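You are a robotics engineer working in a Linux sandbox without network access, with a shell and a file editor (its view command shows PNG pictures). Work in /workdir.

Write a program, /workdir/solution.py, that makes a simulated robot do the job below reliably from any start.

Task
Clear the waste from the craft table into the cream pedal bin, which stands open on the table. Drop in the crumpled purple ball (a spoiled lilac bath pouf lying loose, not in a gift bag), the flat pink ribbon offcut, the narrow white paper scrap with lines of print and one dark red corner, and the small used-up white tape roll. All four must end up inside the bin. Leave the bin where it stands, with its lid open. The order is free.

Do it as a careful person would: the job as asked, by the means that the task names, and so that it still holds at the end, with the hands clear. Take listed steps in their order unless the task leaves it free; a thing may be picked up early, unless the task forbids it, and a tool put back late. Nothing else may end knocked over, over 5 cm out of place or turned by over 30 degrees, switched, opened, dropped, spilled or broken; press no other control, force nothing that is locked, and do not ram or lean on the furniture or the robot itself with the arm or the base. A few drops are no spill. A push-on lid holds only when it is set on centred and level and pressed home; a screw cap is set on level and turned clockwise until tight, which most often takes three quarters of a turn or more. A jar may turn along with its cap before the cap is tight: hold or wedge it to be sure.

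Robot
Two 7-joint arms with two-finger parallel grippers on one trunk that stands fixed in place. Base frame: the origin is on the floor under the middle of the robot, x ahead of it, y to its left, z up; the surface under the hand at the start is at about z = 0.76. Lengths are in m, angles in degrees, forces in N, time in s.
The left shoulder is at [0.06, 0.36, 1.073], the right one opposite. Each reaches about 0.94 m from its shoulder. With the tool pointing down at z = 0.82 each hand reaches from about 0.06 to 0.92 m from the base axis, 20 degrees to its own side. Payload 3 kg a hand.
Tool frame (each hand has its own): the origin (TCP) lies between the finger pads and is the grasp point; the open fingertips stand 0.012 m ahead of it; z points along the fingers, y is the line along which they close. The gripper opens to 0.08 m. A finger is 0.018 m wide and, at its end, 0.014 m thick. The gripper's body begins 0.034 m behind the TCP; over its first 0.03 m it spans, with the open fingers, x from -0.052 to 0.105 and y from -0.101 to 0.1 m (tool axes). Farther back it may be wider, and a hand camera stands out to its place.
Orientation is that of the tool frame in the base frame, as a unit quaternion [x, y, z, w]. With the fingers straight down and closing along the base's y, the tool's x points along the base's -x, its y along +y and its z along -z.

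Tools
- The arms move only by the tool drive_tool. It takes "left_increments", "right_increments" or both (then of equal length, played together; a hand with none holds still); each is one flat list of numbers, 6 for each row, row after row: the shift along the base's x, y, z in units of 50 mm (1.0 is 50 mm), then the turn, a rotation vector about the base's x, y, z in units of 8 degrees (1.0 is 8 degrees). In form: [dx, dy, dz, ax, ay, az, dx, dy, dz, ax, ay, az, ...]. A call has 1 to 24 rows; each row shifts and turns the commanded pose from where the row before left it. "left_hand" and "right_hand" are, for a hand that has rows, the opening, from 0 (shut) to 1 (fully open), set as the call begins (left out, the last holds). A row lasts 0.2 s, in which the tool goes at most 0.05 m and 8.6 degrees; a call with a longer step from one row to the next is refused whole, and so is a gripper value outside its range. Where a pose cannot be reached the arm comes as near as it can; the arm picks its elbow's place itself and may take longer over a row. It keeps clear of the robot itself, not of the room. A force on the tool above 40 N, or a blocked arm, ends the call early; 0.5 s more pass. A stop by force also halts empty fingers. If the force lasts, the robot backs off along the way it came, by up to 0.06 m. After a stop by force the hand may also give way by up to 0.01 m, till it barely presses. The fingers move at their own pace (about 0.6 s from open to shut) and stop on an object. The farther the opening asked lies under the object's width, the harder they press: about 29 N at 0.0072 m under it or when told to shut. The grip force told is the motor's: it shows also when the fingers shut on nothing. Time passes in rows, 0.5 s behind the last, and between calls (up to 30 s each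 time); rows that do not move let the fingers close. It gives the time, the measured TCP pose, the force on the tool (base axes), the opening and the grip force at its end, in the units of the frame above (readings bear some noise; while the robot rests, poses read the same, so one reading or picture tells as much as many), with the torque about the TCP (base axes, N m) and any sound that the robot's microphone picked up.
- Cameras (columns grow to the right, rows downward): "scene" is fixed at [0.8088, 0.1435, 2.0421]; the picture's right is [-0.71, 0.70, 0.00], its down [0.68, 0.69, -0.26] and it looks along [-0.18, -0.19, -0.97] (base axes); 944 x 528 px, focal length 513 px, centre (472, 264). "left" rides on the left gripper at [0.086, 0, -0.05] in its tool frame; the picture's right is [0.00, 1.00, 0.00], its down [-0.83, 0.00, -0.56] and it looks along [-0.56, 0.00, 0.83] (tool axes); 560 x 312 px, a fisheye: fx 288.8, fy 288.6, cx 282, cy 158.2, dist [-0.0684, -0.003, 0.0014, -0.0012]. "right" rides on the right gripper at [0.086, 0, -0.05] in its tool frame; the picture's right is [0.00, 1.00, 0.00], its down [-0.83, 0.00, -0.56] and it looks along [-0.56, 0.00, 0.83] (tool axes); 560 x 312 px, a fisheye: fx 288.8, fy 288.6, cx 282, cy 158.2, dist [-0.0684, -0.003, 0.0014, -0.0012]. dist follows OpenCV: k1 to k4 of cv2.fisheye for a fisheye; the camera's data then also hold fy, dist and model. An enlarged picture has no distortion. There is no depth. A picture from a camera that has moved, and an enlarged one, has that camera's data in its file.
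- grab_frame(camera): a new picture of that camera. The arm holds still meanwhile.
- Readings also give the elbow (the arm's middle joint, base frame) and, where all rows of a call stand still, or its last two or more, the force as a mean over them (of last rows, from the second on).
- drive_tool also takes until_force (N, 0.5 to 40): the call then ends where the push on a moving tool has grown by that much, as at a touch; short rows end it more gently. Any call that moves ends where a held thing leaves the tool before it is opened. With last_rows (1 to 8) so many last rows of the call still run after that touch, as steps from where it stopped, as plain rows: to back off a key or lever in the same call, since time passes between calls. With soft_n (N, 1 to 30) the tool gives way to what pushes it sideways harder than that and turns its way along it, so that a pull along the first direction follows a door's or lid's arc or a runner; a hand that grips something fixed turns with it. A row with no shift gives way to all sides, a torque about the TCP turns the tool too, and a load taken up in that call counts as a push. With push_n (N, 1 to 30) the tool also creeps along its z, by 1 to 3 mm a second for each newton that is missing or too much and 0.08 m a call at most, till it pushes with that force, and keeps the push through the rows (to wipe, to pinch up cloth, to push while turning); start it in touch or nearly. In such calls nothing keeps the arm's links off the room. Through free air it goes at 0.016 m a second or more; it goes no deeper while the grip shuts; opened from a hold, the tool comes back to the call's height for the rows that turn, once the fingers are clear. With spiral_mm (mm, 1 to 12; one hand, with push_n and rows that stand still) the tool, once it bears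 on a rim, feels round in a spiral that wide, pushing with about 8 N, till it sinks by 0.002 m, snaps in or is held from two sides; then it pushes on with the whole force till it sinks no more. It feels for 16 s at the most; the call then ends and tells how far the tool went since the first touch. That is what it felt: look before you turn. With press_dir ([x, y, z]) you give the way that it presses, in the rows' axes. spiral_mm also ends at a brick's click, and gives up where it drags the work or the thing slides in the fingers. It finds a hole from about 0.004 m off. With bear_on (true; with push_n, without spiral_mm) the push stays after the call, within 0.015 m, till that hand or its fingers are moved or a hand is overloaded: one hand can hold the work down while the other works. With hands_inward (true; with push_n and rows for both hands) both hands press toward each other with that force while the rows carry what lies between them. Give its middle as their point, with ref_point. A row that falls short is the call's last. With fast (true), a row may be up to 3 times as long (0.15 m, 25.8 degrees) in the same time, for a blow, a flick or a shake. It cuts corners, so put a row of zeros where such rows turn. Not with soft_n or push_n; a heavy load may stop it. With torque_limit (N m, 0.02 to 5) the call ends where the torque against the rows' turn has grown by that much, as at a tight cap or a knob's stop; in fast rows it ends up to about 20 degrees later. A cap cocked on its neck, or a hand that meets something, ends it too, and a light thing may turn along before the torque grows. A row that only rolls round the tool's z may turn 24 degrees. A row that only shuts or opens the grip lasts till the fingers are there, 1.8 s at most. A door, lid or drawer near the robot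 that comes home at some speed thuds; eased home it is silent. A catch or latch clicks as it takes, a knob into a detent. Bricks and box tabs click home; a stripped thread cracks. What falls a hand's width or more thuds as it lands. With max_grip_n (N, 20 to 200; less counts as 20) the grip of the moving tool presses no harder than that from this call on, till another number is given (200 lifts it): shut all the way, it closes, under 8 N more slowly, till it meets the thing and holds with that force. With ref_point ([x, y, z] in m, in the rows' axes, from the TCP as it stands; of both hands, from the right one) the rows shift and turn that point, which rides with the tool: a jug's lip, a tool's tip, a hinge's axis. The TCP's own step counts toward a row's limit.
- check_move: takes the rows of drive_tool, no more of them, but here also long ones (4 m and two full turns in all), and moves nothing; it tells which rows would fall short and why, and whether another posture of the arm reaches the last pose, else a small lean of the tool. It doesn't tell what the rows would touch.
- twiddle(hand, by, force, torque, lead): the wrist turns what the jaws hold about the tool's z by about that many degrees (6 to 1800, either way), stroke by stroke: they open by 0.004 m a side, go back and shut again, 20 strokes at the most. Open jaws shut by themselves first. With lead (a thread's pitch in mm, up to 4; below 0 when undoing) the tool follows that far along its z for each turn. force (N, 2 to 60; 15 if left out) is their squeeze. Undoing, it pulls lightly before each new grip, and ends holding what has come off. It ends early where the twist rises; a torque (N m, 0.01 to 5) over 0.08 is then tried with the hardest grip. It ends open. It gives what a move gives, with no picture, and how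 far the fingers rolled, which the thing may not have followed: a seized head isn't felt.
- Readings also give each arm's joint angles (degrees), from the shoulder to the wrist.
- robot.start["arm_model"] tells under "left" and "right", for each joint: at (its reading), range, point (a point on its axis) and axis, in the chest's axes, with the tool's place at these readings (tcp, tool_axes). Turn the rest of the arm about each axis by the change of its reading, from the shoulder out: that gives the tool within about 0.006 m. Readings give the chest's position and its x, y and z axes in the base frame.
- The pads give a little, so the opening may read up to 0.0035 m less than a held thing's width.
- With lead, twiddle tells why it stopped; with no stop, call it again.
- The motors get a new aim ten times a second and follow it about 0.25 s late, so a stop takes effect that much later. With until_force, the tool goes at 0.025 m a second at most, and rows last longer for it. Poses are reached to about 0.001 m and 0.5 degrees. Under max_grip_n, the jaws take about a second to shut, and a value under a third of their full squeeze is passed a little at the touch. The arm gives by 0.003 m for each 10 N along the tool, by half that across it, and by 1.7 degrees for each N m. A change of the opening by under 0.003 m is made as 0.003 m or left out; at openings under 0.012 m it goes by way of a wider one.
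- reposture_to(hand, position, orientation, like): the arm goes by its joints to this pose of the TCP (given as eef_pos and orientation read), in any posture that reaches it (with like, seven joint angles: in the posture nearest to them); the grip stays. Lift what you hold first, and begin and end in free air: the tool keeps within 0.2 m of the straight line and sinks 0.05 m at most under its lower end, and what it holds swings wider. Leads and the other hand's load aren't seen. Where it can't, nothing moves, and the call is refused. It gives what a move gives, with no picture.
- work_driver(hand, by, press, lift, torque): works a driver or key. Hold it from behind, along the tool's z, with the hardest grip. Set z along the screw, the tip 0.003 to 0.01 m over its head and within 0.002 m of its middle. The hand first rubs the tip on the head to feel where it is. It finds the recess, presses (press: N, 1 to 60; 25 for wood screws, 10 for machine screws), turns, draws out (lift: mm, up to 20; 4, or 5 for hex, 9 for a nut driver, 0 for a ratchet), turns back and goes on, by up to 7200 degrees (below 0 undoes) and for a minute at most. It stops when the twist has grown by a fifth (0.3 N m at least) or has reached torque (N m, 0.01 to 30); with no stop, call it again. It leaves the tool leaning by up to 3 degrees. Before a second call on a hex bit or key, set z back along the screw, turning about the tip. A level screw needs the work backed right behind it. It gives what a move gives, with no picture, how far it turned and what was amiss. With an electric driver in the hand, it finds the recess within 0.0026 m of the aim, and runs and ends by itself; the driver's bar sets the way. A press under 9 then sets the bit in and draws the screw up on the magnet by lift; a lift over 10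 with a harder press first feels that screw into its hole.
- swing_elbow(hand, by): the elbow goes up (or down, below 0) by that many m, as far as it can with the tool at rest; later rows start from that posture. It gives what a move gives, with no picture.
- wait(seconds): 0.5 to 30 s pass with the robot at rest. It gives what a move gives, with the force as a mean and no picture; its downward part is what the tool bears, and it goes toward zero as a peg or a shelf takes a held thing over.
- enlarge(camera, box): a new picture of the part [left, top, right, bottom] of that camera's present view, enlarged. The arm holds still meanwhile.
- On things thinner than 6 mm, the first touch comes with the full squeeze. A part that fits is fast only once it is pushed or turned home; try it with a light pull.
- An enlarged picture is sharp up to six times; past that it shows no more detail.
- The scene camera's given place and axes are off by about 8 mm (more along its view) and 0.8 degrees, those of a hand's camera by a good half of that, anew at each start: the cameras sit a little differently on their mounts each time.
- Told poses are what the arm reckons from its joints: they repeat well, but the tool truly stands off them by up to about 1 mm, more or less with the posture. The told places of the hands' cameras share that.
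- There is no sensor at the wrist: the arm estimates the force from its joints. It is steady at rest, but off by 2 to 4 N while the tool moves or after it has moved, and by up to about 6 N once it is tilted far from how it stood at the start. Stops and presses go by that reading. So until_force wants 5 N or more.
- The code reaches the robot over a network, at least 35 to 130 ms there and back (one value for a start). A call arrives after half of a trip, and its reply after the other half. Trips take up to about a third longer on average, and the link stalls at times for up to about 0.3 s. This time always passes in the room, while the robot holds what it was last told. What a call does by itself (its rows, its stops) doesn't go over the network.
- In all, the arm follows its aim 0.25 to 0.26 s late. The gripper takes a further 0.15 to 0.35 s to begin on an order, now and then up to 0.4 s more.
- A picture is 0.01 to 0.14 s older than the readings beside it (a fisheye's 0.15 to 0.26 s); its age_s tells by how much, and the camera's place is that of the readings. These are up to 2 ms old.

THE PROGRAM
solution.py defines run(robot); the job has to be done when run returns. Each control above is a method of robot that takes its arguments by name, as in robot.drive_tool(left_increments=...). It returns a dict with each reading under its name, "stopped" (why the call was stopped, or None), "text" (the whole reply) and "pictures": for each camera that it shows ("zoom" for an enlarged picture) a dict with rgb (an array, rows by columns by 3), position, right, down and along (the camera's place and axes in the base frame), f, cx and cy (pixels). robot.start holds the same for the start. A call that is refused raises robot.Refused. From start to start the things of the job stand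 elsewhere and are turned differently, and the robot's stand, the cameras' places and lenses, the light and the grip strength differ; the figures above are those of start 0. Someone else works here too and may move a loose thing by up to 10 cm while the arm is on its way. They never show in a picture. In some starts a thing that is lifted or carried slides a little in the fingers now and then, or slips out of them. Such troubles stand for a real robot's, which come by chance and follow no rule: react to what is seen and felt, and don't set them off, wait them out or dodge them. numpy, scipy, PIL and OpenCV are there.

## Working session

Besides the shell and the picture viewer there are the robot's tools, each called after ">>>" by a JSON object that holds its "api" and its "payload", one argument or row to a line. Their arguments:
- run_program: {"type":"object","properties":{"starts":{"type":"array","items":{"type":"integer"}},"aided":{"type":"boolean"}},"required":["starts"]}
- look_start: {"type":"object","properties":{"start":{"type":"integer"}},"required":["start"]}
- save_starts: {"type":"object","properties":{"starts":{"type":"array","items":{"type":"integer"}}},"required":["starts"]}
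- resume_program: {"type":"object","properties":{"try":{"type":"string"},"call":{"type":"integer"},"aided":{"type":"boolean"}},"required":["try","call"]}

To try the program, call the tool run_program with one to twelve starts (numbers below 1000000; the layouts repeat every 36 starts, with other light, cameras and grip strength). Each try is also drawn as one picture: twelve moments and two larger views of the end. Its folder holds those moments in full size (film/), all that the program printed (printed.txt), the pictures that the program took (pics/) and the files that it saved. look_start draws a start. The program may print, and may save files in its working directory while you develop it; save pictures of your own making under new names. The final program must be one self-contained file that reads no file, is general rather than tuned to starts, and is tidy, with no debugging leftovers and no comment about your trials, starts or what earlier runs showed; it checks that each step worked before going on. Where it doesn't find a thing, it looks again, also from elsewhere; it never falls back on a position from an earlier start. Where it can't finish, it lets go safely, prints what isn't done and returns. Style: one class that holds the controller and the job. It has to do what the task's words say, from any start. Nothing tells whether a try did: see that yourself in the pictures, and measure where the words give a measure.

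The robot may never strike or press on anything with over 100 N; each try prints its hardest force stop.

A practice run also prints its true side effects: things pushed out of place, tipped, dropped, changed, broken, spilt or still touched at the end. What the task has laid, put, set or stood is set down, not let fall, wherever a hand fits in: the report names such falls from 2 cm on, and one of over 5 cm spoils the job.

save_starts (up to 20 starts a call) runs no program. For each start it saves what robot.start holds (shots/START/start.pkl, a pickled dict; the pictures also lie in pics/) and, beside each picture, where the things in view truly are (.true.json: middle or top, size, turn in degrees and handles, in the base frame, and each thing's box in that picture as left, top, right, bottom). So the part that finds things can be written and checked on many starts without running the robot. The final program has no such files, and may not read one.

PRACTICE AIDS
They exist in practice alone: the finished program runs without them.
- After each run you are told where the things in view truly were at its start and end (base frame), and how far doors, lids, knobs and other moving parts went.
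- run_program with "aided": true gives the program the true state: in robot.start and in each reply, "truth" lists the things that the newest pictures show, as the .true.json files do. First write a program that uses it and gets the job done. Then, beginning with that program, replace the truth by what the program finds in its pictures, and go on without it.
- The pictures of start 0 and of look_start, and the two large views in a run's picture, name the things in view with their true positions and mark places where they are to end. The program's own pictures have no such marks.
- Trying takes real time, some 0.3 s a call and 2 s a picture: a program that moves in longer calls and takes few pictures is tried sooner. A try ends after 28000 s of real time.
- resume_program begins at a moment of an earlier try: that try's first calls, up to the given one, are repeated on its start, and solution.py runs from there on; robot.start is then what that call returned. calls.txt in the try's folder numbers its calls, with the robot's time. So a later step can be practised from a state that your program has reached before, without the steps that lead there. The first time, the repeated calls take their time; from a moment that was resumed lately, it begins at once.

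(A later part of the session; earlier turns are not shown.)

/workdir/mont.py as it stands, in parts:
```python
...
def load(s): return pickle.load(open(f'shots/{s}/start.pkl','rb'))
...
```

>>> {"api": "run_program", "payload": {
  "starts": [3,27,14],
  "aided": true
}}

```text
start 3: the program ran to its end; ended at 308 s after 221 calls; force stops 0; side effects: none; picture: runs/009_start3/film.png
truly, at the start (base frame, m): packed bath pouf middle [0.552, -0.321, 0.772], turned 0.0 degrees; pedal bin middle [0.544, 0.004, 0.933], turned 4.0 degrees; paper scrap middle [0.733, -0.352, 0.761], its own corners [[0.779, -0.316, 0.76], [0.674, -0.35, 0.76], [0.686, -0.388, 0.76], [0.791, -0.354, 0.76]], 100% lying open; ribbon offcut middle [0.74, -0.217, 0.762]; tape roll middle [0.691, 0.224, 0.769], turned -145.0 degrees; pedal bin lid middle [0.534, 0.152, 1.234], turned to 94.0 degrees (shut 0.0, open 94.0); empty gift bag back handle middle [0.515, -0.548, 1.007], turned -88.0 degrees; empty gift bag front handle middle [0.515, -0.581, 1.001], turned -90.0 degrees
truly, at the end (base frame, m): packed bath pouf middle [0.523, 0.048, 0.796], turned -40.0 degrees; pedal bin middle [0.553, 0.007, 0.933], turned 9.0 degrees; paper scrap middle [0.757, -0.348, 0.761], its own corners [[0.808, -0.319, 0.76], [0.699, -0.337, 0.76], [0.706, -0.376, 0.76], [0.814, -0.359, 0.76]], 100% lying open; ribbon offcut middle [0.5, -0.048, 0.789]; tape roll middle [0.573, -0.027, 0.794], turned 161.0 degrees
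truly, parts that move: pedal bin lid turns from 0 (shut) to 94 (open) degrees: 94 at the start, 94 to 94 on the way, 94 at the end; spray button slides from 0 (shut) to 4 (open) mm: -0 at the start, -0 to -0 on the way, -0 at the end; power slider slides from 0 (shut) to 12 (open) mm: 0 at the start, 0 to 0 on the way, 0 at the end; pedal turns from 0 (shut) to 6 (open) degrees: -0 at the start, -0 to -0 on the way, -0 at the end; turntable plate turns from 0 (shut) to 360 (open) degrees: 0 at the start, 0 to 0 on the way, 0 at the end
Not done: ['paper']

start 27: the program ran to its end; ended at 250 s after 180 calls; force stops 0; side effects: none; picture: runs/009_start27/film.png
truly, at the start (base frame, m): packed bath pouf middle [0.552, 0.079, 0.772], turned 0.0 degrees; pedal bin middle [0.515, 0.331, 0.932], turned -82.0 degrees; paper scrap middle [0.733, 0.048, 0.761], its own corners [[0.779, 0.084, 0.76], [0.674, 0.05, 0.76], [0.686, 0.012, 0.76], [0.791, 0.046, 0.76]], 100% lying open; ribbon offcut middle [0.74, 0.183, 0.762]; tape roll middle [0.633, 0.692, 0.769], turned 152.0 degrees; pedal bin lid middle [0.661, 0.352, 1.234], turned to 94.0 degrees (shut 0.0, open 94.0); empty gift bag back handle middle [0.515, -0.148, 1.007], turned -88.0 degrees
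truly, at the end (base frame, m): packed bath pouf middle [0.481, 0.384, 0.795], turned 150.0 degrees; pedal bin middle [0.515, 0.331, 0.932], turned -82.0 degrees; paper scrap middle [0.559, 0.42, 0.804], its own corners [[0.602, 0.402, 0.785], [0.522, 0.41, 0.784], [0.52, 0.411, 0.824], [0.603, 0.405, 0.825]], 27% lying open; ribbon offcut middle [0.583, 0.296, 0.787]; tape roll middle [0.515, 0.326, 0.793], turned 60.0 degrees
truly, parts that move: pedal bin lid turns from 0 (shut) to 94 (open) degrees: 94 at the start, 94 to 94 on the way, 94 at the end; spray button slides from 0 (shut) to 4 (open) mm: -0 at the start, -0 to -0 on the way, -0 at the end; turntable plate turns from 0 (shut) to 360 (open) degrees: 0 at the start, 0 to 0 on the way, 0 at the end; pedal turns from 0 (shut) to 6 (open) degrees: -0 at the start, -0 to -0 on the way, -0 at the end
Not done: []

start 14: the program ran to its end; ended at 411 s after 274 calls; force stops 0; side effects: none; picture: runs/009_start14/film.png
truly, at the start (base frame, m): packed bath pouf middle [0.652, -0.321, 0.772], turned 0.0 degrees; pedal bin middle [0.574, 0.019, 0.932], turned 129.0 degrees; paper scrap middle [0.833, -0.352, 0.761], its own corners [[0.879, -0.316, 0.76], [0.774, -0.35, 0.76], [0.786, -0.388, 0.76], [0.891, -0.354, 0.76]], 100% lying open; ribbon offcut middle [0.84, -0.217, 0.762]; tape roll middle [0.811, 0.246, 0.769], turned -50.0 degrees; pedal bin lid middle [0.459, -0.074, 1.234], turned to 94.0 degrees (shut 0.0, open 94.0)
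truly, at the end (base frame, m): packed bath pouf middle [1.081, 0.466, 0.802], turned 175.0 degrees; pedal bin middle [0.574, 0.019, 0.932], turned 129.0 degrees; paper scrap middle [0.833, -0.352, 0.761], its own corners [[0.879, -0.316, 0.76], [0.774, -0.35, 0.76], [0.786, -0.388, 0.76], [0.891, -0.354, 0.76]], 100% lying open; ribbon offcut middle [0.517, 0.081, 0.789]; tape roll middle [0.583, 0.014, 0.793], turned 45.0 degrees
truly, parts that move: pedal bin lid turns from 0 (shut) to 94 (open) degrees: 94 at the start, 94 to 94 on the way, 94 at the end; spray button slides from 0 (shut) to 4 (open) mm: -0 at the start, -0 to -0 on the way, -0 at the end; turntable plate turns from 0 (shut) to 360 (open) degrees: 0 at the start, 0 to 0 on the way, 0 at the end; pedal turns from 0 (shut) to 6 (open) degrees: -0 at the start, -0 to -0 on the way, -0 at the end
Not done: ['pouf', 'paper']
```

```bash
cd /workdir && ls runs/009_start3 && cat runs/009_start3/log.txt | cut -c1-230 | sed -n '28,150p'
```

```text
calls.txt
film
film.png
heights.npy
log.txt
pics
printed.txt
solution.py
28 grab_frame {'camera': 'left'}
29 enlarge {'camera': 'left', 'box': [30, 10, 310, 290]}
30 enlarge {'camera': 'left', 'box': [250, 10, 530, 290]}
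31 repos l t30.7 [0.102 0.599 1.49 ] q [-77 -30  -1  80  -1 130   2] dq [ 3  0 -1  0 -1  0  2] F [ 0.6 -0.1 -1.1] gap 0.0799 room 9.000   
>> plan_route (1, (array([77.533]), array([-0.129])))
32 repos r t34.3 [ 0.102 -0.599  1.491] q [-76 -30  -2  80  -1 130   2] dq [ 4  0 -2  0 -1  0  2] F [ 0.7 -0.4 -1.4] gap 0.0799 room -0.130   
>> plan_route (1, (array([66.777]), array([-0.129])))
33 repos l t35.3 [0.102 0.599 1.49 ] q [-77 -30  -1  80  -1 130   2] dq [ 3  0 -1  0 -1  0  2] F [ 0.7  0.  -1.3] gap 0.0799 room -0.129   
34 enlarge {'camera': 'scene', 'box': [0, 0, 377, 211]}
35 enlarge {'camera': 'scene', 'box': [283, 0, 660, 211]}
36 enlarge {'camera': 'scene', 'box': [0, 158, 377, 369]}
37 enlarge {'camera': 'scene', 'box': [283, 158, 660, 369]}
38 enlarge {'camera': 'scene', 'box': [0, 316, 377, 527]}
39 enlarge {'camera': 'scene', 'box': [283, 316, 660, 527]}
40 enlarge {'camera': 'scene', 'box': [566, 316, 943, 527]}
truth ribbon [0.74, -0.217, 0.762]
truth ribbon [0.74, -0.217, 0.762]
truth ribbon [0.74, -0.217, 0.762]
truth ribbon [0.74, -0.217, 0.762]
truth ribbon [0.74, -0.217, 0.762]
truth ribbon [0.74, -0.217, 0.762]
truth ribbon [0.74, -0.217, 0.762]
truth ribbon [0.74, -0.217, 0.762]
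truth ribbon [0.74, -0.217, 0.762]
truth ribbon [0.74, -0.217, 0.762]
truth ribbon [0.74, -0.217, 0.762]
truth ribbon [0.74, -0.217, 0.762]
truth ribbon [0.74, -0.217, 0.762]
truth ribbon [0.74, -0.217, 0.762]
truth ribbon [0.74, -0.217, 0.762]
truth ribbon [0.74, -0.217, 0.762]
truth ribbon [0.74, -0.217, 0.762]
truth ribbon [0.74, -0.217, 0.762]
truth ribbon [0.74, -0.217, 0.762]
truth pouf [0.552, -0.321, 0.772]
truth pouf [0.552, -0.321, 0.772]
truth pouf [0.552, -0.321, 0.772]
truth pouf [0.552, -0.321, 0.772]
truth pouf [0.552, -0.321, 0.772]
truth pouf [0.552, -0.321, 0.772]
truth pouf [0.552, -0.321, 0.772]
truth pouf [0.552, -0.321, 0.772]
truth pouf [0.552, -0.321, 0.772]
truth pouf [0.552, -0.321, 0.772]
truth pouf [0.552, -0.321, 0.772]
truth pouf [0.552, -0.321, 0.772]
truth pouf [0.552, -0.321, 0.772]
truth pouf [0.552, -0.321, 0.772]
truth pouf [0.552, -0.321, 0.772]
truth pouf [0.552, -0.321, 0.772]
truth pouf [0.552, -0.321, 0.772]
truth pouf [0.552, -0.321, 0.772]
truth pouf [0.552, -0.321, 0.772]
truth paper [0.733, -0.352, 0.761]
truth paper [0.733, -0.352, 0.761]
truth paper [0.733, -0.352, 0.761]
truth paper [0.733, -0.352, 0.761]
truth paper [0.733, -0.352, 0.761]
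truth paper [0.733, -0.352, 0.761]
truth paper [0.733, -0.352, 0.761]
truth paper [0.733, -0.352, 0.761]
truth paper [0.733, -0.352, 0.761]
truth paper [0.733, -0.352, 0.761]
truth paper [0.733, -0.352, 0.761]
truth paper [0.733, -0.352, 0.761]
truth paper [0.733, -0.352, 0.761]
truth paper [0.733, -0.352, 0.761]
truth paper [0.733, -0.352, 0.761]
truth paper [0.733, -0.352, 0.761]
truth paper [0.733, -0.352, 0.761]
truth paper [0.733, -0.352, 0.761]
truth paper [0.733, -0.352, 0.761]
truth tape [0.691, 0.224, 0.769]
truth tape [0.691, 0.224, 0.769]
truth tape [0.691, 0.224, 0.769]
truth tape [0.691, 0.224, 0.769]
truth tape [0.691, 0.224, 0.769]
truth tape [0.691, 0.224, 0.769]
truth tape [0.691, 0.224, 0.769]
truth tape [0.691, 0.224, 0.769]
truth tape [0.691, 0.224, 0.769]
truth tape [0.691, 0.224, 0.769]
truth tape [0.691, 0.224, 0.769]
truth tape [0.691, 0.224, 0.769]
truth tape [0.691, 0.224, 0.769]
truth tape [0.691, 0.224, 0.769]
truth tape [0.691, 0.224, 0.769]
truth tape [0.691, 0.224, 0.769]
truth tape [0.691, 0.224, 0.769]
truth tape [0.691, 0.224, 0.769]
truth tape [0.691, 0.224, 0.769]
>> survey ((array([0.536, 0.001]), np.float64(94.0)), np.float64(0.33250000000000024), {'ribbon': namespace(centre=array([ 0.74 , -0.217]), angle=np.float64(148.99254182863444), length=0.085, width=0.045, score=1), 'pouf': namespa
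>> plan_pose ('right', 'cost 1.1 room 0.130', array([-0.003,  0.002, -0.001, -1.34 ,  0.152, -0.633]), array([ 0.696, -0.219,  1.219]), array([  -3.,   -1.,   17.,  110.,  -12.,   39., -158.]))
>> plan_route (3, (array([167.904]), array([-0.128])))
41 repos r t38.2 [ 0.294 -0.588  1.415] q [-72 -22  22  85  -2 127  14] dq [ 3  1 -2  0 -1  0  1] F [-1.2 -0.7 -1.5] gap 0.0799 room -0.019   
42 repos r t39.9 [ 0.43  -0.489  1.316] q [-70 -14  47  90  -2 123  26] dq [ 3  1 -2  0 -1  0  1] F [-0.9 -0.6 -0.1] gap 0.0799 room 0.072   
43 repos r t41.8 [ 0.47  -0.577  1.262] q [-62 -13  33 101  -3  98 -15] dq [-4 -1  3  0  1  0 -1] F [ 0.3 -1.1  1.1] gap 0.0799 room 0.066   
44 repos r t43.6 [ 0.495 -0.652  1.206] q [-44 -11  12 112  -6  73 -54] dq [ 2  0 -2  0  0  0  0] F [0.3 0.5 0.8] gap 0.0799 room 0.057   
45 repos r t45.4 [ 0.503 -0.709  1.15 ] q [-34 -10  -3 124  -7  47 -95] dq [-1  0  1  0  0  0  0] F [-0.9  0.5  1.3] gap 0.0799 room 0.042   
46 repos r t47.7 [ 0.654 -0.496  1.185] q [ -19   -6    7  117   -9   43 -127] dq [0 0 0 0 0 0 0] F [ 0.   0.9 -0.5] gap 0.0799 room 0.067   
47 repos r t49.4 [ 0.696 -0.219  1.22 ] q [  -4   -1   17  110  -12   39 -158] dq [-1  0  1  0  0  0  0] F [-0.1 -0.6 -0.3] gap 0.0799 room 0.129   
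48 enlarge {'camera': 'right', 'box': [142, 16, 422, 296]}
truth ribbon [0.74, -0.217, 0.762]
>> plan_pose ('right', 'cost 0.9 room 0.034', array([-0.   ,  0.   ,  0.   , -2.42 ,  6.304,  0.   ]), array([ 0.741, -0.218,  0.774]), array([  -9.,   47.,   25.,   84.,  -16.,   58., -128.]))
>> plan_route (3, (array([0.805]), array([0.041])))
49 repos r t51.9 [ 0.67  -0.174  1.17 ] q [  -1    6   19  100   -4   61 -149] dq [0 0 0 0 0 0 0] F [ 0.2 -0.8  0.7] gap 0.0799 room 0.074   
50 repos r t54.0 [ 0.715 -0.203  1.075] q [  -4   24   21   87   -6   71 -140] dq [0 0 0 0 0 0 0] F [ 0.7 -0.6  0.2] gap 0.0799 room 0.088   
51 repos r t55.3 [ 0.737 -0.241  0.969] q [  -7   42   22   73   -8   82 -130] dq [0 0 0 0 0 0 0] F [0.4 0.4 0.7] gap 0.0799 room 0.053   
52 repos r t56.6 [ 0.749 -0.222  0.859] q [  -9   47   25   84  -16   58 -128] dq [0 0 0 0 0 0 0] F [-0.1  0.9  0.9] gap 0.0799 room 0.041   
53 grab_frame {'camera': 'right'}
truth ribbon [0.74, -0.217, 0.762]
>> plan_pose ('right', 'cost 0.3 room 0.034', array([-0.   ,  0.   ,  0.   , -1.503,  6.116,  0.   ]), array([ 0.741, -0.218,  0.774]), array([ -10.,   47.,   26.,   84.,  -17.,   58., -128.]))
54 drive r t58.2 [ 0.749 -0.223  0.859] q [  -9   47   24   84  -16   57 -128] dq  F [0.6 0.8 1.1] gap 0.0799 room 0.040 {'right_hand': 1.0}  
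55 drive r t59.6 [ 0.743 -0.22   0.803] q [  -8   51   23   85  -18   52 -128] dq  F [ 0.   0.7 -1.3] gap 0.0799 room 0.035   
56 drive r t62.7 [ 0.741 -0.218  0.773] q [  -7   54   22   84  -19   50 -127] dq  F [ 0.9 -0.1  2.6] gap 0.0799 room 0.033 {'until_force': 5} stopped in row 12 (right hand): the force on the tool changed by as much as was asked; 
57 drive r t63.9 [ 0.741 -0.218  0.773] q [  -7   54   22   84  -19   50 -127] dq  F [0.6 0.3 5.2] gap 0.0799 room 0.033 {'push_n': 5}  
58 drive r t67.3 [ 0.741 -0.218  0.773] q [  -7   54   23   84  -18   50 -127] dq  F [-1.6  0.6  4.9] gap 0.0014 room 0.034 {'push_n': 5, 'right_hand': 0.0}  
59 drive r t69.5 [ 0.749 -0.222  0.856] q [  -9   47   25   84  -16   58 -128] dq  F [ 0.3  0.9 -2. ] gap 0.0014 room 0.041   
>> pick (('ribbon',), 'right')
>> plan_pose ('right', 'cost 0.8 room 0.035', array([  0.004,   0.   ,   0.005, -61.683,   3.161,  -0.945]), array([0.54 , 0.   , 1.134]), array([ 39.,   6.,  -3., 102.,   4.,  71., -84.]))
>> plan_route (3, (array([2.868]), array([0.036])))
60 repos r t71.6 [ 0.674 -0.214  1.192] q [ -17   24   36   72   -2   96 -119] dq [ 1  0 -2  0  1  0  0] F [ 0.4 -0.4  0.4] gap 0.0014 room 0.127   
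61 repos r t73.0 [ 0.608 -0.145  1.228] q [   3   15   18   75    4  102 -107] dq [0 0 0 0 0 0 0] F [ 0.1 -0.1 -1.3] gap 0.0014 room 0.098   
```

View /workdir/runs/009_start27/film.png

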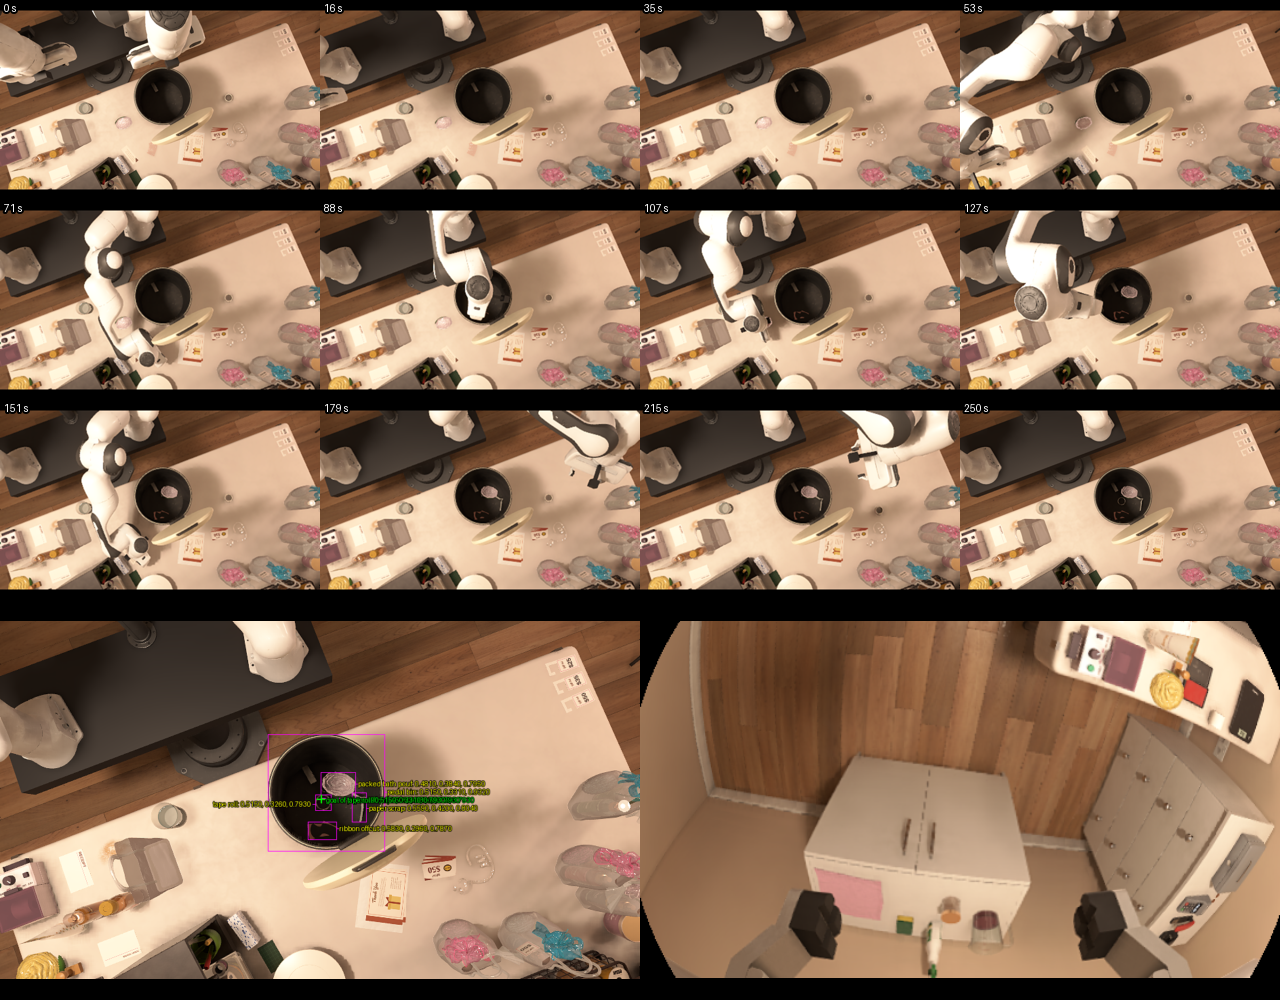

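```bash
cd /workdir && grep -v -e '^truth' -e enlarge -e grab_frame runs/009_start3/log.txt | cut -c1-200 | sed -n '45,125p' | sed 's/dq \[0 0 0 0 0 0 0\]//'
```

```text
62 repos r t74.3 [ 0.53  -0.104  1.284] q [ 20   6   4  78  11 107 -95] dq [-3  0  3  0  0  0  0] F [ 1.3  0.8 -1.6] gap 0.0014 room 0.127   
63 repos r t76.0 [0.539 0.    1.133] q [ 35   6   1 102   3  71 -83] dq [-4  0  4  0  0  0  0] F [ 2.5  0.  -0.1] gap 0.0014 room 0.035   
65 drive r t78.5 [0.539 0.    1.134] q [ 35   6   1 102   3  71 -83] dq  F [ 0.5 -1.   0. ] gap 0.0796 room 0.035 {'right_hand': 1.0}  
>> drop (('right',), True)
>> plan_pose ('right', 'cost 0.4 room 0.160', array([ 0.001, -0.   ,  0.011, 50.573,  0.762,  0.217]), array([ 0.576, -0.295,  1.232]), array([ 13.,  12.,   3.,  79., -21., 116., -39.]))
>> plan_route (3, (array([0.502]), array([0.036])))
67 repos r t80.8 [ 0.615 -0.131  1.259] q [ 30   4  -6  88  -6  82 -44] dq [ 4  0 -5  0  0  0  0] F [-0.1  2.9 -2.2] gap 0.0796 room 0.123   
68 repos r t82.5 [ 0.549 -0.284  1.202] q [ 17  12  -2  83 -14 119 -44] dq [ 3  0 -3  0  0  0 -1] F [1.9 0.5 0.1] gap 0.0796 room 0.140   
69 repos r t83.4 [ 0.576 -0.294  1.232] q [ 13  12   3  79 -20 116 -39]  F [-0.1 -0.2 -1.4] gap 0.0796 room 0.161   
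>> plan_pose ('right', 'cost 0.6 room 0.054', array([0.   , 0.   , 0.   , 0.02 , 0.473, 0.34 ]), array([ 0.552, -0.321,  0.774]), array([  8.,  13.,  -3., 139.,   3.,  29., -88.]))
>> plan_route (1, (array([0.811]), array([0.041])))
71 repos r t86.2 [ 0.612 -0.286  1.017] q [ 11  12   0 109  -9  73 -63]  F [-1.1 -0.1  2.1] gap 0.0796 room 0.076   
72 repos r t88.1 [ 0.553 -0.322  0.859] q [  6  13  -2 138   2  29 -87] dq [-2  0  1  0 -1  0  1] F [1.4 0.1 1.4] gap 0.0796 room 0.074   
>> plan_pose ('right', 'cost 0.0 room 0.055', array([-0.   ,  0.   ,  0.   ,  0.003,  0.403,  0.259]), array([ 0.552, -0.321,  0.774]), array([  6.,  13.,  -2., 139.,   2.,  29., -87.]))
74 drive r t89.8 [ 0.552 -0.322  0.859] q [  6  13  -2 139   2  29 -87] dq  F [1.1 0.3 0. ] gap 0.0796 room 0.075 {'right_hand': 1.0}  
75 drive r t91.0 [ 0.552 -0.322  0.804] q [  6  21  -1 138   2  22 -87] dq  F [0.  0.2 1.6] gap 0.0796 room 0.074   
76 drive r t92.8 [ 0.552 -0.321  0.776] q [  6  25  -1 137   2  18 -87] dq  F [0.4 0.2 2.1] gap 0.0796 room 0.056 {'until_force': 8}  
77 drive r t95.0 [ 0.552 -0.321  0.776] q [  6  25  -1 137   2  18 -87] dq  F [0.6 0.2 1.9] gap 0.0677 room 0.056 {'right_hand': 0.0}  
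78 drive r t97.0 [ 0.552 -0.321  0.859] q [  5  13  -1 139   1  29 -86] dq  F [-0.2  0.4 -0.7] gap 0.0677 room 0.075   
>> pick (('pouf',), 'right')
>> plan_pose ('right', 'cost 0.5 room 0.047', array([ 0.   , -0.   , -0.   , 60.319,  3.34 , -1.16 ]), array([0.535, 0.   , 1.129]), array([ 25.,   4.,  12., 105.,  -1.,  67., -23.]))
>> plan_route (3, (array([1.85]), array([0.048])))
79 repos r t98.9 [ 0.646 -0.273  1.036] q [  5  10   4 111  -5  60 -69]  F [-1.1  0.1 -2.2] gap 0.0677 room 0.078   
80 repos r t100.5 [ 0.643 -0.255  1.25 ] q [  9   7   5  83 -10  90 -52] dq [ 5  0 -5  0  1  0 -1] F [ 1.2 -0.2 -1.9] gap 0.0677 room 0.158   
81 repos r t101.8 [ 0.562 -0.019  1.257] q [ 17   6  15  86   7  83 -52] dq [ 3  0 -3  0  0  0  0] F [ 0.2 -0.1  0.2] gap 0.0666 room 0.105   
82 repos r t103.2 [0.535 0.    1.129] q [ 21   4  16 105  -1  67 -22] dq [-4  0  4  0  0  0  0] F [ 1.5  0.6 -0.1] gap 0.0666 room 0.047   
84 drive r t105.5 [0.535 0.    1.129] q [ 21   4  16 105  -1  67 -22] dq  F [1.6 0.5 0.2] gap 0.0796 room 0.048 {'right_hand': 1.0}  ['heard: thud']
>> drop (('right',), True)
>> plan_pose ('right', 'cost 0.4 room 0.109', array([ -0.003,  -0.001,  -0.011, -44.439,   0.701,  -1.247]), array([ 0.699, -0.335,  1.209]), array([   4.,    1.,    3.,  105.,  -31.,   55., -114.]))
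>> plan_route (3, (array([0.417]), array([0.048])))
86 repos r t107.4 [ 0.523 -0.033  1.192] q [ 20  -4  15 107   2  70 -27] dq [ 2  0 -2  0  0  0  0] F [ 0.   0.9 -0.3] gap 0.0796 room 0.076   
87 repos r t110.2 [ 0.684 -0.226  1.241] q [  12    0    6  102  -28   57 -114] dq [ 2  0 -2  0  0  0  0] F [-0.3  1.3 -1.2] gap 0.0796 room 0.129   
88 repos r t111.2 [ 0.698 -0.334  1.21 ] q [   6    1    1  105  -30   55 -115] dq [ 2  0 -2  0  0  0  0] F [1.1 1.4 0.2] gap 0.0796 room 0.109   
>> plan_pose ('right', 'cost 7.3 room 0.023', array([ 0.018, -0.003,  0.   ,  2.955, 19.95 ,  0.   ]), array([ 0.729, -0.33 ,  0.773]), array([ 20.,  35., -13., 105., -19.,  38.,  94.]))
>> plan_route (3, (array([1.698]), array([0.026])))
90 repos r t115.6 [ 0.67  -0.313  1.148] q [ 18   4 -11 104 -12  64 -14] dq [-2  0  2  0  0  0  0] F [-0.2  0.   0. ] gap 0.0796 room 0.071   
91 repos r t118.7 [ 0.637 -0.271  1.107] q [ 27   8 -21 103   6  74  87] dq [-5  0  5  0 -1  0  1] F [1.  0.2 0.8] gap 0.0796 room 0.074   
92 repos r t120.1 [ 0.593 -0.368  0.861] q [ 12  27  -8 113 -15  64  95]  F [1.1 0.  0.2] gap 0.0796 room 0.047   
93 repos r t121.5 [ 0.718 -0.302  0.853] q [ 21  35 -14 105 -19  39  93] dq [0 0 0 0 1 0 0] F [-2.5  0.4 -0.5] gap 0.0796 room 0.024   
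>> plan_pose ('right', 'cost 6.6 room 0.023', array([ 0.018, -0.   ,  0.   ,  2.439, 19.954,  0.   ]), array([ 0.726, -0.331,  0.773]), array([ 23.,  35., -16., 105., -17.,  38.,  93.]))
95 drive r t123.1 [ 0.717 -0.304  0.853] q [ 21  35 -14 106 -19  37  94] dq  F [0.7 1.2 0.3] gap 0.0558 room 0.027 {'right_hand': 0.7}  
96 drive r t124.3 [ 0.723 -0.321  0.801] q [ 19  42 -14 103 -19  34  94] dq  F [-0.5 -0.1  0.2] gap 0.0558 room 0.037   
97 drive r t127.3 [ 0.727 -0.331  0.775] q [ 18  46 -14 101 -18  32  94] dq  F [0.4 1.2 0.6] gap 0.0558 room 0.024 {'until_force': 5} stopped in row 12 (right hand): the force on the tool changed by a
98 drive r t128.5 [ 0.727 -0.331  0.775] q [ 18  46 -14 101 -18  31  94] dq  F [-1.   0.9  4.5] gap 0.0554 room 0.023 {'push_n': 5}  
99 drive r t131.3 [ 0.727 -0.33   0.775] q [ 18  45 -14 101 -18  31  93] dq  F [0.2 0.9 5.2] gap 0.0 room 0.023 {'push_n': 5, 'right_hand': 0.0}  
100 drive r t133.3 [ 0.716 -0.304  0.852] q [ 21  35 -15 105 -18  38  93] dq  F [-0.7 -0.2 -2.8] gap 0.0 room 0.025   
101 drive r t135.5 [ 0.716 -0.304  0.852] q [ 21  35 -15 105 -18  38  93] dq  F [-0.6  0.2 -2.1] gap 0.0799 room 0.025 {'right_hand': 1.0}  
>> pick (('paper',), None)
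>> plan_pose ('left', 'cost 1.3 room 0.062', array([  0.024,   0.001,  -0.002, -79.827,  -3.501,  -1.002]), array([0.696, 0.292, 1.215]), array([-20.,  10.,  17.,  92.,  35.,  75.,  90.]))
>> plan_route (3, (array([168.649]), array([-0.121])))
102 repos r t137.5 [ 0.837 -0.269  1.19 ] q [ 32  25 -28  86 -22  35 102]  F [0.8 1.1 0.4] gap 0.0799 room 0.101   
103 repos r t139.0 [ 0.762 -0.382  1.193] q [  9  16  -9  86 -14  62  83]  F [ 0.1  1.3 -0.9] gap 0.0799 room 0.062   
104 repos r t140.4 [ 0.648 -0.422  1.233] q [-14   7  10  86  -5  88  64]  F [ 1.4 -0.1  0.2] gap 0.0799 room 0.113   
105 repos r t141.9 [ 0.52  -0.407  1.287] q [-16  -2   9  86   3 115  45] dq [ 22   0 -21   0   0   0   0] F [ 2.4 -0.2  0.5] gap 0.0799 room 0.108   
106 repos r t144.0 [ 0.403 -0.356  1.335] q [-64 -11  52  86  12 142  24] dq [-3 -1  2  0  0  0 -1] F [ 2.5 -0.3  0.4] gap 0.0799 room 0.078   
107 repos r t145.8 [ 0.313 -0.53   1.41 ] q [-69 -20  24  83   6 136  14] dq [ 3  0 -2  0  0  0  1] F [-0.3  1.3  1.4] gap 0.0799 room -0.011   
108 repos r t148.0 [ 0.103 -0.598  1.491] q [-77 -30  -1  80  -1 130   2] dq [ 3  0 -1  0 -1  0  2] F [ 0.8  1.3 -0.1] gap 0.0799 room -0.129   
>> plan_route (3, (array([166.639]), array([-0.128])))
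109 repos l t150.3 [0.367 0.485 1.351] q [-75 -20  38  90   9 134   8] dq [ 4  1 -3  0 -1  0  2] F [ 1.2  0.5 -1.6] gap 0.0799 room 0.039   
110 repos l t151.9 [0.488 0.464 1.345] q [-56  -3  34  79  14 122  31]  F [ 1.3 -0.1  0.3] gap 0.0799 room 0.077   
111 repos l t153.3 [0.617 0.385 1.314] q [-36  13  29  68  20 110  53] dq [-1  0  1  0  0  0  0] F [ 0.7 -1.7 -2.4] gap 0.0799 room 0.139   
112 repos l t154.9 [0.721 0.244 1.25 ] q [-14  30  21  57  26  99  76] dq [ 1  0 -1 -1  0  1  0] F [ 1.6 -0.2 -0.6] gap 0.0799 room 0.049   
113 repos l t156.3 [0.714 0.26  1.238] q [-17  20  19  75  31  87  82]  F [ 1.7 -0.5 -0.7] gap 0.0799 room 0.052   
114 repos l t157.6 [0.695 0.293 1.215] q [-19  10  16  92  36  75  90] dq [ 1  0 -1  0  0  0  0] F [2.1 0.2 1.4] gap 0.0799 room 0.062   
>> plan_pose ('left', 'cost 3.1 room 0.025', array([  0.   ,   0.   ,   0.   , -63.211,   9.144,  -0.361]), array([0.69 , 0.226, 0.774]), array([-35.,  42.,  47., 110., -36.,  39., -32.]))
>> plan_route (3, (array([0.887]), array([0.026])))
116 repos l t160.9 [0.707 0.347 1.004] q [-28  27  26  96  17  67  39] dq [ 1  0 -1  0  1  0 -1] F [ 1.3  1.3 -0.4] gap 0.0799 room 0.097   
117 repos l t163.2 [0.649 0.383 0.852] q [-40  40  37 104  -6  60 -25] dq [ 2 -1 -2  0  2  0 -1] F [ 0.1 -0.3 -2. ] gap 0.0799 room 0.078   
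118 repos l t164.8 [0.685 0.238 0.858] q [-36  43  48 110 -37  39 -32] dq [-1  0  1  0 -1  0  1] F [ 0.7 -0.5 -1.1] gap 0.0799 room 0.026   
>> plan_pose ('left', 'cost 2.5 room 0.025', array([  0.   ,   0.   ,   0.   , -67.464,   9.136,  -0.326]), array([0.69 , 0.226, 0.774]), array([-36.,  43.,  48., 110., -36.,  40., -37.]))
120 drive l t166.4 [0.685 0.239 0.857] q [-36  44  49 110 -37  41 -36] dq  F [ 0.4  1.1 -1.1] gap 0.0799 room 0.027 {'left_hand': 1.0}  
121 drive l t167.7 [0.689 0.231 0.805] q [-31  49  43 107 -40  37 -34] dq  F [-0.1 -0.5  0.7] gap 0.0799 room 0.034   
122 drive l t169.4 [0.69  0.226 0.775] q [-28  52  40 105 -42  34 -33] dq  F [ 0.9 -0.7 -0.6] gap 0.0799 room 0.026 {'until_force': 8}  
123 drive l t172.1 [0.69  0.226 0.775] q [-28  52  41 105 -42  34 -33] dq  F [ 1.  -0.7 -0.6] gap 0.0414 room 0.025 {'left_hand': 0.0}  
124 drive l t174.1 [0.685 0.239 0.857] q [-36  44  49 110 -37  40 -36] dq  F [-0.4  0.6 -1. ] gap 0.0414 room 0.027   
>> pick (('tape',), 'left')
>> plan_pose ('left', 'cost 1.1 room 0.036', array([ -0.002,  -0.001,   0.008, -38.653,   5.051,  -3.519]), array([ 0.534, -0.002,  1.136]), array([  32.,   10.,    7.,   95.,   -5.,   80., -179.]))
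>> plan_route (3, (array([8.916]), array([0.029])))
125 repos l t175.7 [0.722 0.391 1.03 ] q [-53  29  57 103 -26  53 -45] dq [ 1 -1 -1  0  1  0  0] F [ 0.5 -0.8 -0.9] gap 0.0414 room 0.104   
126 repos l t177.1 [0.687 0.489 1.181] q [-73  16  69  97 -17  66 -52] dq [-1  1  2  0 -1  1  1] F [ 0.1 -0.9 -1.5] gap 0.0414 room 0.098   
127 repos l t178.5 [0.634 0.518 1.28 ] q [-84   0  70  91  -5  78 -61] dq [ 7 -1 -7  0  1  0 -1] F [-1.4 -0.4  0.8] gap 0.041 room 0.121   
```

```bash
cd /workdir && grep -v -e '^truth' -e enlarge -e grab_frame runs/009_start14/log.txt | cut -c1-260 | grep -n -e stopped -e heard -e '>> pick' -e '>> drop' -e REFUSED -e cpu | cut -c1-260
```

```text
34:54 drive r t60.7 [ 0.839 -0.217  0.773] q [  0  72  20  51 -24  59  42] dq  F [-1.3 -0.2 -1.5] gap 0.0801 room 0.033 {'until_force': 5} stopped in row 13 (right hand): the force on the tool changed by as much as was asked; the commanded pose now lies on the
38:>> pick (('ribbon',), 'right')
49:>> drop (('right',), True)
69:>> pick (('pouf',), 'right')
74:86 repos r t115.1 [ 0.65  -0.376  1.333] q [ -25   13   20   65   14  103 -102] dq [  9   4  -8  17  -6 -21   7] F [-3.1  0.3  0.7] gap 0.0196 room 0.127  stopped (right hand): the held thing left the tool; the commanded pose is now the measured one ['heard
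76:>> drop (('right',), False)
90:100 drive r t138.7 [ 0.826 -0.331  0.775] q [  5  61   1  70 -31  47  95] dq  F [-3.1 -1.8  0.2] gap 0.056 room 0.021 {'until_force': 5} stopped in row 12 (right hand): the force on the tool changed by as much as was asked; the commanded pose now lies on th
95:>> pick (('paper',), None)
119:124 drive l t180.7 [0.812 0.253 0.792] q [ -1  59  13  70 -14  50  -9] dq  F [-0.2 -0.4  2.1] gap 0.0801 room 0.033 {'until_force': 8} stopped in row 5 (left hand): the force on the tool changed by as much as was asked; the commanded pose now lies on the r
122:>> pick (('tape',), None)
142:>> pick (('pouf',), None)
170:172 drive r t257.6 [ 0.826 -0.331  0.775] q [  3  61   3  69 -32  49  97] dq  F [-2.1 -0.6 -0.2] gap 0.0557 room 0.020 {'until_force': 5} stopped in row 12 (right hand): the force on the tool changed by as much as was asked; the commanded pose now lies on 
175:>> pick (('paper',), None)
206:>> pick (('tape',), 'left')
213:207 drive l t317.8 [0.586 0.016 1.139] q [20 18 11 85 10 85 58] dq  F [ 0.1 -1.9  1.4] gap 0.0801 room 0.035 {'left_hand': 1.0}  ['heard: thud']
214:>> drop (('left',), True)
235:>> pick (('pouf',), None)
261:253 drive r t386.5 [ 0.828 -0.33   0.775] q [  4  62   3  68 -33  50  98] dq  F [-2.  -0.2 -0.8] gap 0.056 room 0.022 {'until_force': 5} stopped in row 12 (right hand): the force on the tool changed by as much as was asked; the commanded pose now lies on t
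266:>> pick (('paper',), None)
281:cpu 27.418121845
```

```bash
cd /workdir && grep -v -e enlarge -e grab_frame runs/009_start14/log.txt | grep -v '^truth' | cut -c1-330 | sed -n '62,78p;112,122p' | sed 's/dq \[0 0 0 0 0 0 0\]//'; grep -n '^truth' runs/009_start14/log.txt | awk '{$1=""; print}' | uniq | head -30; echo; grep -v -e '^truth' -e enlarge -e grab_frame runs/009_start3/log.txt | cut -c1-200 | sed -n '126,140p'; python3 - <<'E'
import json,glob
for f in sorted(glob.glob('/workdir/runs/009_start3/pics/*.json')):
    if 'true' in f:
        for t in json.load(open(f))['things']:
            if t['name']=='pedal bin': print(f[-25:],t['centre'],t['yaw'])
E
ls runs/009_start3/pics | tail -20
```

```text
77 repos r t101.9 [ 0.652 -0.32   0.858] q [-11  26  15 118 -12  37 -77] dq [ 1  0 -1  0  0  0  0] F [-2.5 -0.2 -1.2] gap 0.0801 room 0.036   
>> plan_pose ('right', 'cost 0.1 room 0.035', array([ 0.   ,  0.   ,  0.   , -0.017, -0.505, -0.505]), array([ 0.652, -0.321,  0.774]), array([-11.,  26.,  15., 118., -12.,  37., -78.]))
79 drive r t103.5 [ 0.651 -0.32   0.86 ] q [-11  26  15 118 -12  37 -78] dq  F [-2.6 -0.3 -0.9] gap 0.0801 room 0.035 {'right_hand': 1.0}  
80 drive r t104.7 [ 0.651 -0.321  0.803] q [-10  33  14 117 -14  31 -76] dq  F [-0.5 -0.4 -0.9] gap 0.0801 room 0.062   
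81 drive r t106.5 [ 0.652 -0.32   0.776] q [ -9  36  12 116 -16  29 -75] dq  F [-0.3 -0.2 -0.4] gap 0.0801 room 0.057 {'until_force': 8}  
82 drive r t108.7 [ 0.652 -0.32   0.776] q [ -9  36  12 116 -16  29 -75] dq  F [-0.3 -0.2 -0.4] gap 0.0675 room 0.057 {'right_hand': 0.0}  
83 drive r t110.7 [ 0.651 -0.32   0.859] q [-12  26  16 118 -12  37 -78] dq  F [-1.8  0.4 -1.9] gap 0.0675 room 0.036   
>> pick (('pouf',), 'right')
>> plan_pose ('right', 'cost 5.0 room 0.029', array([ -0.004,   0.008,   0.04 , -88.884, -22.105,  -5.91 ]), array([0.577, 0.023, 1.168]), array([ 85.,  35., -62.,  74.,   8.,  92., -65.]))
>> plan_route (3, (array([11.515]), array([0.023])))
84 repos r t112.5 [ 0.715 -0.364  1.056] q [-18  20  19  95  -1  66 -88] dq [ 1  0 -1  0  0  0  0] F [-2.4  1.7 -2.2] gap 0.0675 room 0.023   
85 repos r t113.9 [ 0.679 -0.377  1.276] q [-24  15  20  71  11  95 -99] dq [ 3  0 -4  0  1  0 -1] F [-1.8  0.6 -1.7] gap 0.0675 room 0.131   
86 repos r t115.1 [ 0.65  -0.376  1.333] q [ -25   13   20   65   14  103 -102] dq [  9   4  -8  17  -6 -21   7] F [-3.1  0.3  0.7] gap 0.0196 room 0.127  stopped (right hand): the held thing left the tool; the commanded pose is now the measured one ['heard: thud, thud']
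88 drive r t118.0 [ 0.653 -0.375  1.33 ] q [ -24   13   20   65   14  102 -102] dq  F [-3.1 -0.7 -1.8] gap 0.0801 room 0.128 {'right_hand': 1.0}  
>> drop (('right',), False)
>> plan_pose ('right', 'cost 0.6 room 0.037', array([  0.004,  -0.003,   0.009, -39.235,   3.799,  -0.715]), array([ 0.826, -0.352,  1.231]), array([  -6.,   28.,   16.,   65.,  -30.,   68., -128.]))
>> plan_route (1, (array([0.377]), array([0.039])))
117 repos l t170.4 [0.799 0.305 1.243] q [  -2   18   11   79  -21   57 -122] dq [ 2  0 -2  0  1  0 -1] F [-3.3 -1.1  0.2] gap 0.0801 room 0.206   
118 repos l t172.4 [0.831 0.355 1.084] q [ -5  32  10  77 -21  56 -78] dq [ 1  0 -1  0  1  0  0] F [-2.3 -0.7  0.6] gap 0.0801 room 0.131   
119 repos l t174.2 [0.826 0.403 0.92 ] q [-11  46  13  75 -22  55 -32]  F [-1.8  0.1  0.4] gap 0.0801 room 0.122   
120 repos l t176.2 [0.808 0.255 0.859] q [ -3  51  16  74 -14  54 -14]  F [-0.7 -1.5  0.7] gap 0.0801 room 0.035   
>> plan_pose ('left', 'cost 0.1 room 0.035', array([  0.   ,   0.   ,   0.   , -23.096,   1.971,  -0.237]), array([0.812, 0.252, 0.774]), array([ -3.,  52.,  16.,  73., -15.,  55.,  -8.]))
122 drive l t177.9 [0.808 0.253 0.859] q [ -2  52  15  72 -13  56  -9] dq  F [-2.1 -0.6  2.5] gap 0.0801 room 0.032 {'left_hand': 1.0}  
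123 drive l t179.1 [0.811 0.253 0.804] q [ -1  58  14  71 -14  51  -9] dq  F [ 0.1 -0.4  0.8] gap 0.0801 room 0.033   
124 drive l t180.7 [0.812 0.253 0.792] q [ -1  59  13  70 -14  50  -9] dq  F [-0.2 -0.4  2.1] gap 0.0801 room 0.033 {'until_force': 8} stopped in row 5 (left hand): the force on the tool changed by as much as was asked; the commanded pose now lies on the row's line, as far along as the tool got 
125 drive l t183.3 [0.809 0.253 0.859] q [ -2  52  14  73 -13  55  -9] dq  F [-1.2 -0.5  0.4] gap 0.0801 room 0.031   
126 drive l t184.7 [0.809 0.253 0.859] q [ -2  52  14  73 -13  55  -9] dq  F [-1.1 -0.4  0.5] gap 0.0801 room 0.031 {'left_hand': 1.0}  
>> pick (('tape',), None)
 ribbon [0.84, -0.217, 0.762]
 pouf [0.652, -0.321, 0.772]
 paper [0.833, -0.352, 0.761]
 tape [0.811, 0.246, 0.769]
 ribbon [0.84, -0.217, 0.762]
 pouf [0.652, -0.321, 0.772]
 paper [0.833, -0.352, 0.761]
 tape [0.812, 0.252, 0.769]
 pouf [1.081, 0.466, 0.802]
 paper [0.833, -0.352, 0.761]
 tape [0.814, 0.321, 0.769]
 pouf [1.081, 0.466, 0.802]
 paper [0.833, -0.352, 0.761]
 tape [0.814, 0.321, 0.769]
 pouf [1.081, 0.466, 0.802]
 paper [0.833, -0.352, 0.761]
 pouf [1.081, 0.466, 0.802]
 paper [0.833, -0.352, 0.761]
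 pouf [1.081, 0.466, 0.802]
 paper [0.833, -0.352, 0.761]

128 repos l t179.9 [0.603 0.502 1.309] q [-108  -12   87   84    3   91  -67] dq [ 1  1  1  0 -2  0  1] F [-0.2 -1.  -0.1] gap 0.041 room 0.128   
129 repos l t181.6 [0.615 0.372 1.404] q [-74  -5  73  75  -6  92 -82] dq [ 3  0 -2  0 -1  0  1] F [-1.6 -0.4 -2.2] gap 0.041 room 0.089   
130 repos l t183.3 [0.608 0.259 1.469] q [-51   2  68  64 -15  94 -98] dq [-4  1  5  0 -1  0  0] F [2.3 0.4 0.6] gap 0.041 room 0.075   
131 repos l t185.2 [0.591 0.145 1.501] q [ -17    7   51   55  -22   94 -114] dq [0 0 0 0 0 0 0] F [-0.7  0.3 -0.8] gap 0.041 room 0.077   
132 repos l t186.8 [0.548 0.016 1.512] q [  10   14   45   45  -33   96 -129] dq [-3  1  5  0 -2  0  1] F [0.1 0.2 0.1] gap 0.041 room 0.078   
133 repos l t188.3 [ 0.557 -0.038  1.324] q [  20   12   27   70  -19   88 -153] dq [-1  0  1  0  0  0  0] F [ 0.2 -0.3 -0.6] gap 0.041 room 0.078   
134 repos l t189.8 [ 0.533 -0.002  1.137] q [  31   10    8   96   -5   80 -179] dq [-1  0  1  0  0  0  0] F [0.4 0.  0. ] gap 0.041 room 0.036   
136 drive l t192.3 [ 0.534 -0.002  1.136] q [  31   10    8   96   -5   80 -178] dq  F [-0.6  0.3  0.2] gap 0.0799 room 0.035 {'left_hand': 1.0}  ['heard: thud']
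>> drop (('left',), True)
>> plan_route (1, (array([73.146]), array([-0.129])))
138 repos r t194.2 [ 0.102 -0.599  1.491] q [-76 -30  -2  80  -1 130   2] dq [ 4  0 -2  0 -1  0  2] F [-1.1 -0.3  0.1] gap 0.0799 room -0.130   
>> plan_route (3, (array([165.231]), array([-0.121])))
139 repos l t195.8 [0.661 0.066 1.277] q [  26   14    2   74   -6   79 -151] dq [-1  0  1  0  0  0  0] F [-0.3  0.4  0.9] gap 0.0799 room -0.016   
140 repos l t197.4 [0.725 0.169 1.427] q [  22   17   -4   54   -8   77 -124] dq [-2  0  2  0 -1  0  0] F [ 0.3  0.2 -0.4] gap 0.0799 room 0.092   
141 repos l t199.0 [0.677 0.316 1.405] q [ -1   8   9  65  -8  88 -91] dq [ 1  0 -1  0  0  0  0] F [-0.4 -0.6  0.5] gap 0.0799 room 0.120   
218_zoom.json
218_zoom.png
225_zoom.json
225_zoom.png
231_right.json
231_right.png
249_zoom.json
249_zoom.png
250_zoom.json
250_zoom.png
251_zoom.json
251_zoom.png
252_zoom.json
252_zoom.png
253_zoom.json
253_zoom.png
254_zoom.json
254_zoom.png
255_zoom.json
255_zoom.png
```

```bash
cd /workdir && ls runs/009_start14/film runs/009_start14/pics | tr '\n' ' ' | cut -c1-1500; sed -n '80,90p;118,126p' runs/009_start14/calls.txt | cut -c1-250; grep -n -A3 -B3 'truth tape .0.812' runs/009_start14/log.txt | cut -c1-150 | head -30
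```

```text
runs/009_start14/film: 00_0s.png 01_22s.png 02_48s.png 03_66s.png 04_90s.png 05_118s.png 06_147s.png 07_185s.png 08_230s.png 09_272s.png 10_339s.png 11_411s.png  runs/009_start14/pics: 000_left.json 000_left.png 000_right.json 000_right.png 000_scene.json 000_scene.png 006_scene.json 006_scene.png 008_right.json 008_right.png 009_zoom.json 009_zoom.png 010_zoom.json 010_zoom.png 012_right.json 012_right.png 013_zoom.json 013_zoom.png 014_zoom.json 014_zoom.png 017_right.json 017_right.png 018_zoom.json 018_zoom.png 019_zoom.json 019_zoom.png 023_left.json 023_left.png 024_zoom.json 024_zoom.png 025_zoom.json 025_zoom.png 027_left.json 027_left.png 028_zoom.json 028_zoom.png 029_zoom.json 029_zoom.png 031_left.json 031_left.png 032_zoom.json 032_zoom.png 033_zoom.json 033_zoom.png 039_zoom.json 039_zoom.png 040_zoom.json 040_zoom.png 041_zoom.json 041_zoom.png 042_zoom.json 042_zoom.png 043_zoom.json 043_zoom.png 044_zoom.json 044_zoom.png 045_zoom.json 045_zoom.png 054_zoom.json 054_zoom.png 059_right.json 059_right.png 077_right.json 077_right.png 080_right.json 080_right.png 088_zoom.json 088_zoom.png 093_right.json 093_right.png 104_right.json 104_right.png 107_right.json 107_right.png 109_zoom.json 109_zoom.png 117_right.json 117_right.png 140_zoom.json 140_zoom.png 146_left.json 146_left.png 161_zoom.json 161_zoom.png 162_zoom.json 162_zoom.png 163_zoom.json 163_zoom.png 164_zoom.json 164_zoom.png 165_zoom.json 165_zoom.png 166_zoom.json 166_zoom.png 167_zoom.json 167_zo
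80 104.7 s drive_tool
81 106.5 s drive_tool
82 108.7 s drive_tool
83 110.7 s drive_tool
84 112.5 s reposture_to
85 113.9 s reposture_to
86 115.1 s reposture_to
87 115.2 s grab_frame
88 118.0 s drive_tool
89 118.0 s grab_frame
90 120.2 s reposture_to
118 172.4 s reposture_to
119 174.2 s reposture_to
120 176.2 s reposture_to
121 176.3 s grab_frame
122 177.9 s drive_tool
123 179.1 s drive_tool
124 180.7 s drive_tool
125 183.3 s drive_tool
126 184.7 s drive_tool
226-114 repos l t165.7 [0.687 0.41  1.245] q [-14   6  16  90 -22  74 -84] dq [0 0 0 0 0 0 0] F [-3.8  1.9  1.6] gap 0.0801 room 0.163   
227-115 repos l t167.4 [0.766 0.232 1.212] q [   3   14   13   90  -31   53 -125] dq [-1  0  1  0  0  0  0] F [-3.  -0.2  0.6] gap 0.0801 room 0.141  
228-116 enlarge {'camera': 'left', 'box': [142, 16, 422, 296]}
229:truth tape [0.812, 0.252, 0.769]
230->> plan_pose ('left', 'cost 0.6 room 0.035', array([  0.   ,   0.   ,   0.   , -28.756,   2.641,   0.013]), array([0.812, 0.252, 0.774]), array([ 
231->> plan_route (3, (array([0.622]), array([0.035])))
232-117 repos l t170.4 [0.799 0.305 1.243] q [  -2   18   11   79  -21   57 -122] dq [ 2  0 -2  0  1  0 -1] F [-3.3 -1.1  0.2] gap 0.0801 room 0.206  
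--
234-119 repos l t174.2 [0.826 0.403 0.92 ] q [-11  46  13  75 -22  55 -32] dq [0 0 0 0 0 0 0] F [-1.8  0.1  0.4] gap 0.0801 room 0.122   
235-120 repos l t176.2 [0.808 0.255 0.859] q [ -3  51  16  74 -14  54 -14] dq [0 0 0 0 0 0 0] F [-0.7 -1.5  0.7] gap 0.0801 room 0.035   
236-121 grab_frame {'camera': 'left'}
237:truth tape [0.812, 0.252, 0.769]
238->> plan_pose ('left', 'cost 0.1 room 0.035', array([  0.   ,   0.   ,   0.   , -23.096,   1.971,  -0.237]), array([0.812, 0.252, 0.774]), array([ 
239-122 drive l t177.9 [0.808 0.253 0.859] q [ -2  52  15  72 -13  56  -9] dq  F [-2.1 -0.6  2.5] gap 0.0801 room 0.032 {'left_hand': 1.0}  
240-123 drive l t179.1 [0.811 0.253 0.804] q [ -1  58  14  71 -14  51  -9] dq  F [ 0.1 -0.4  0.8] gap 0.0801 room 0.033   
```

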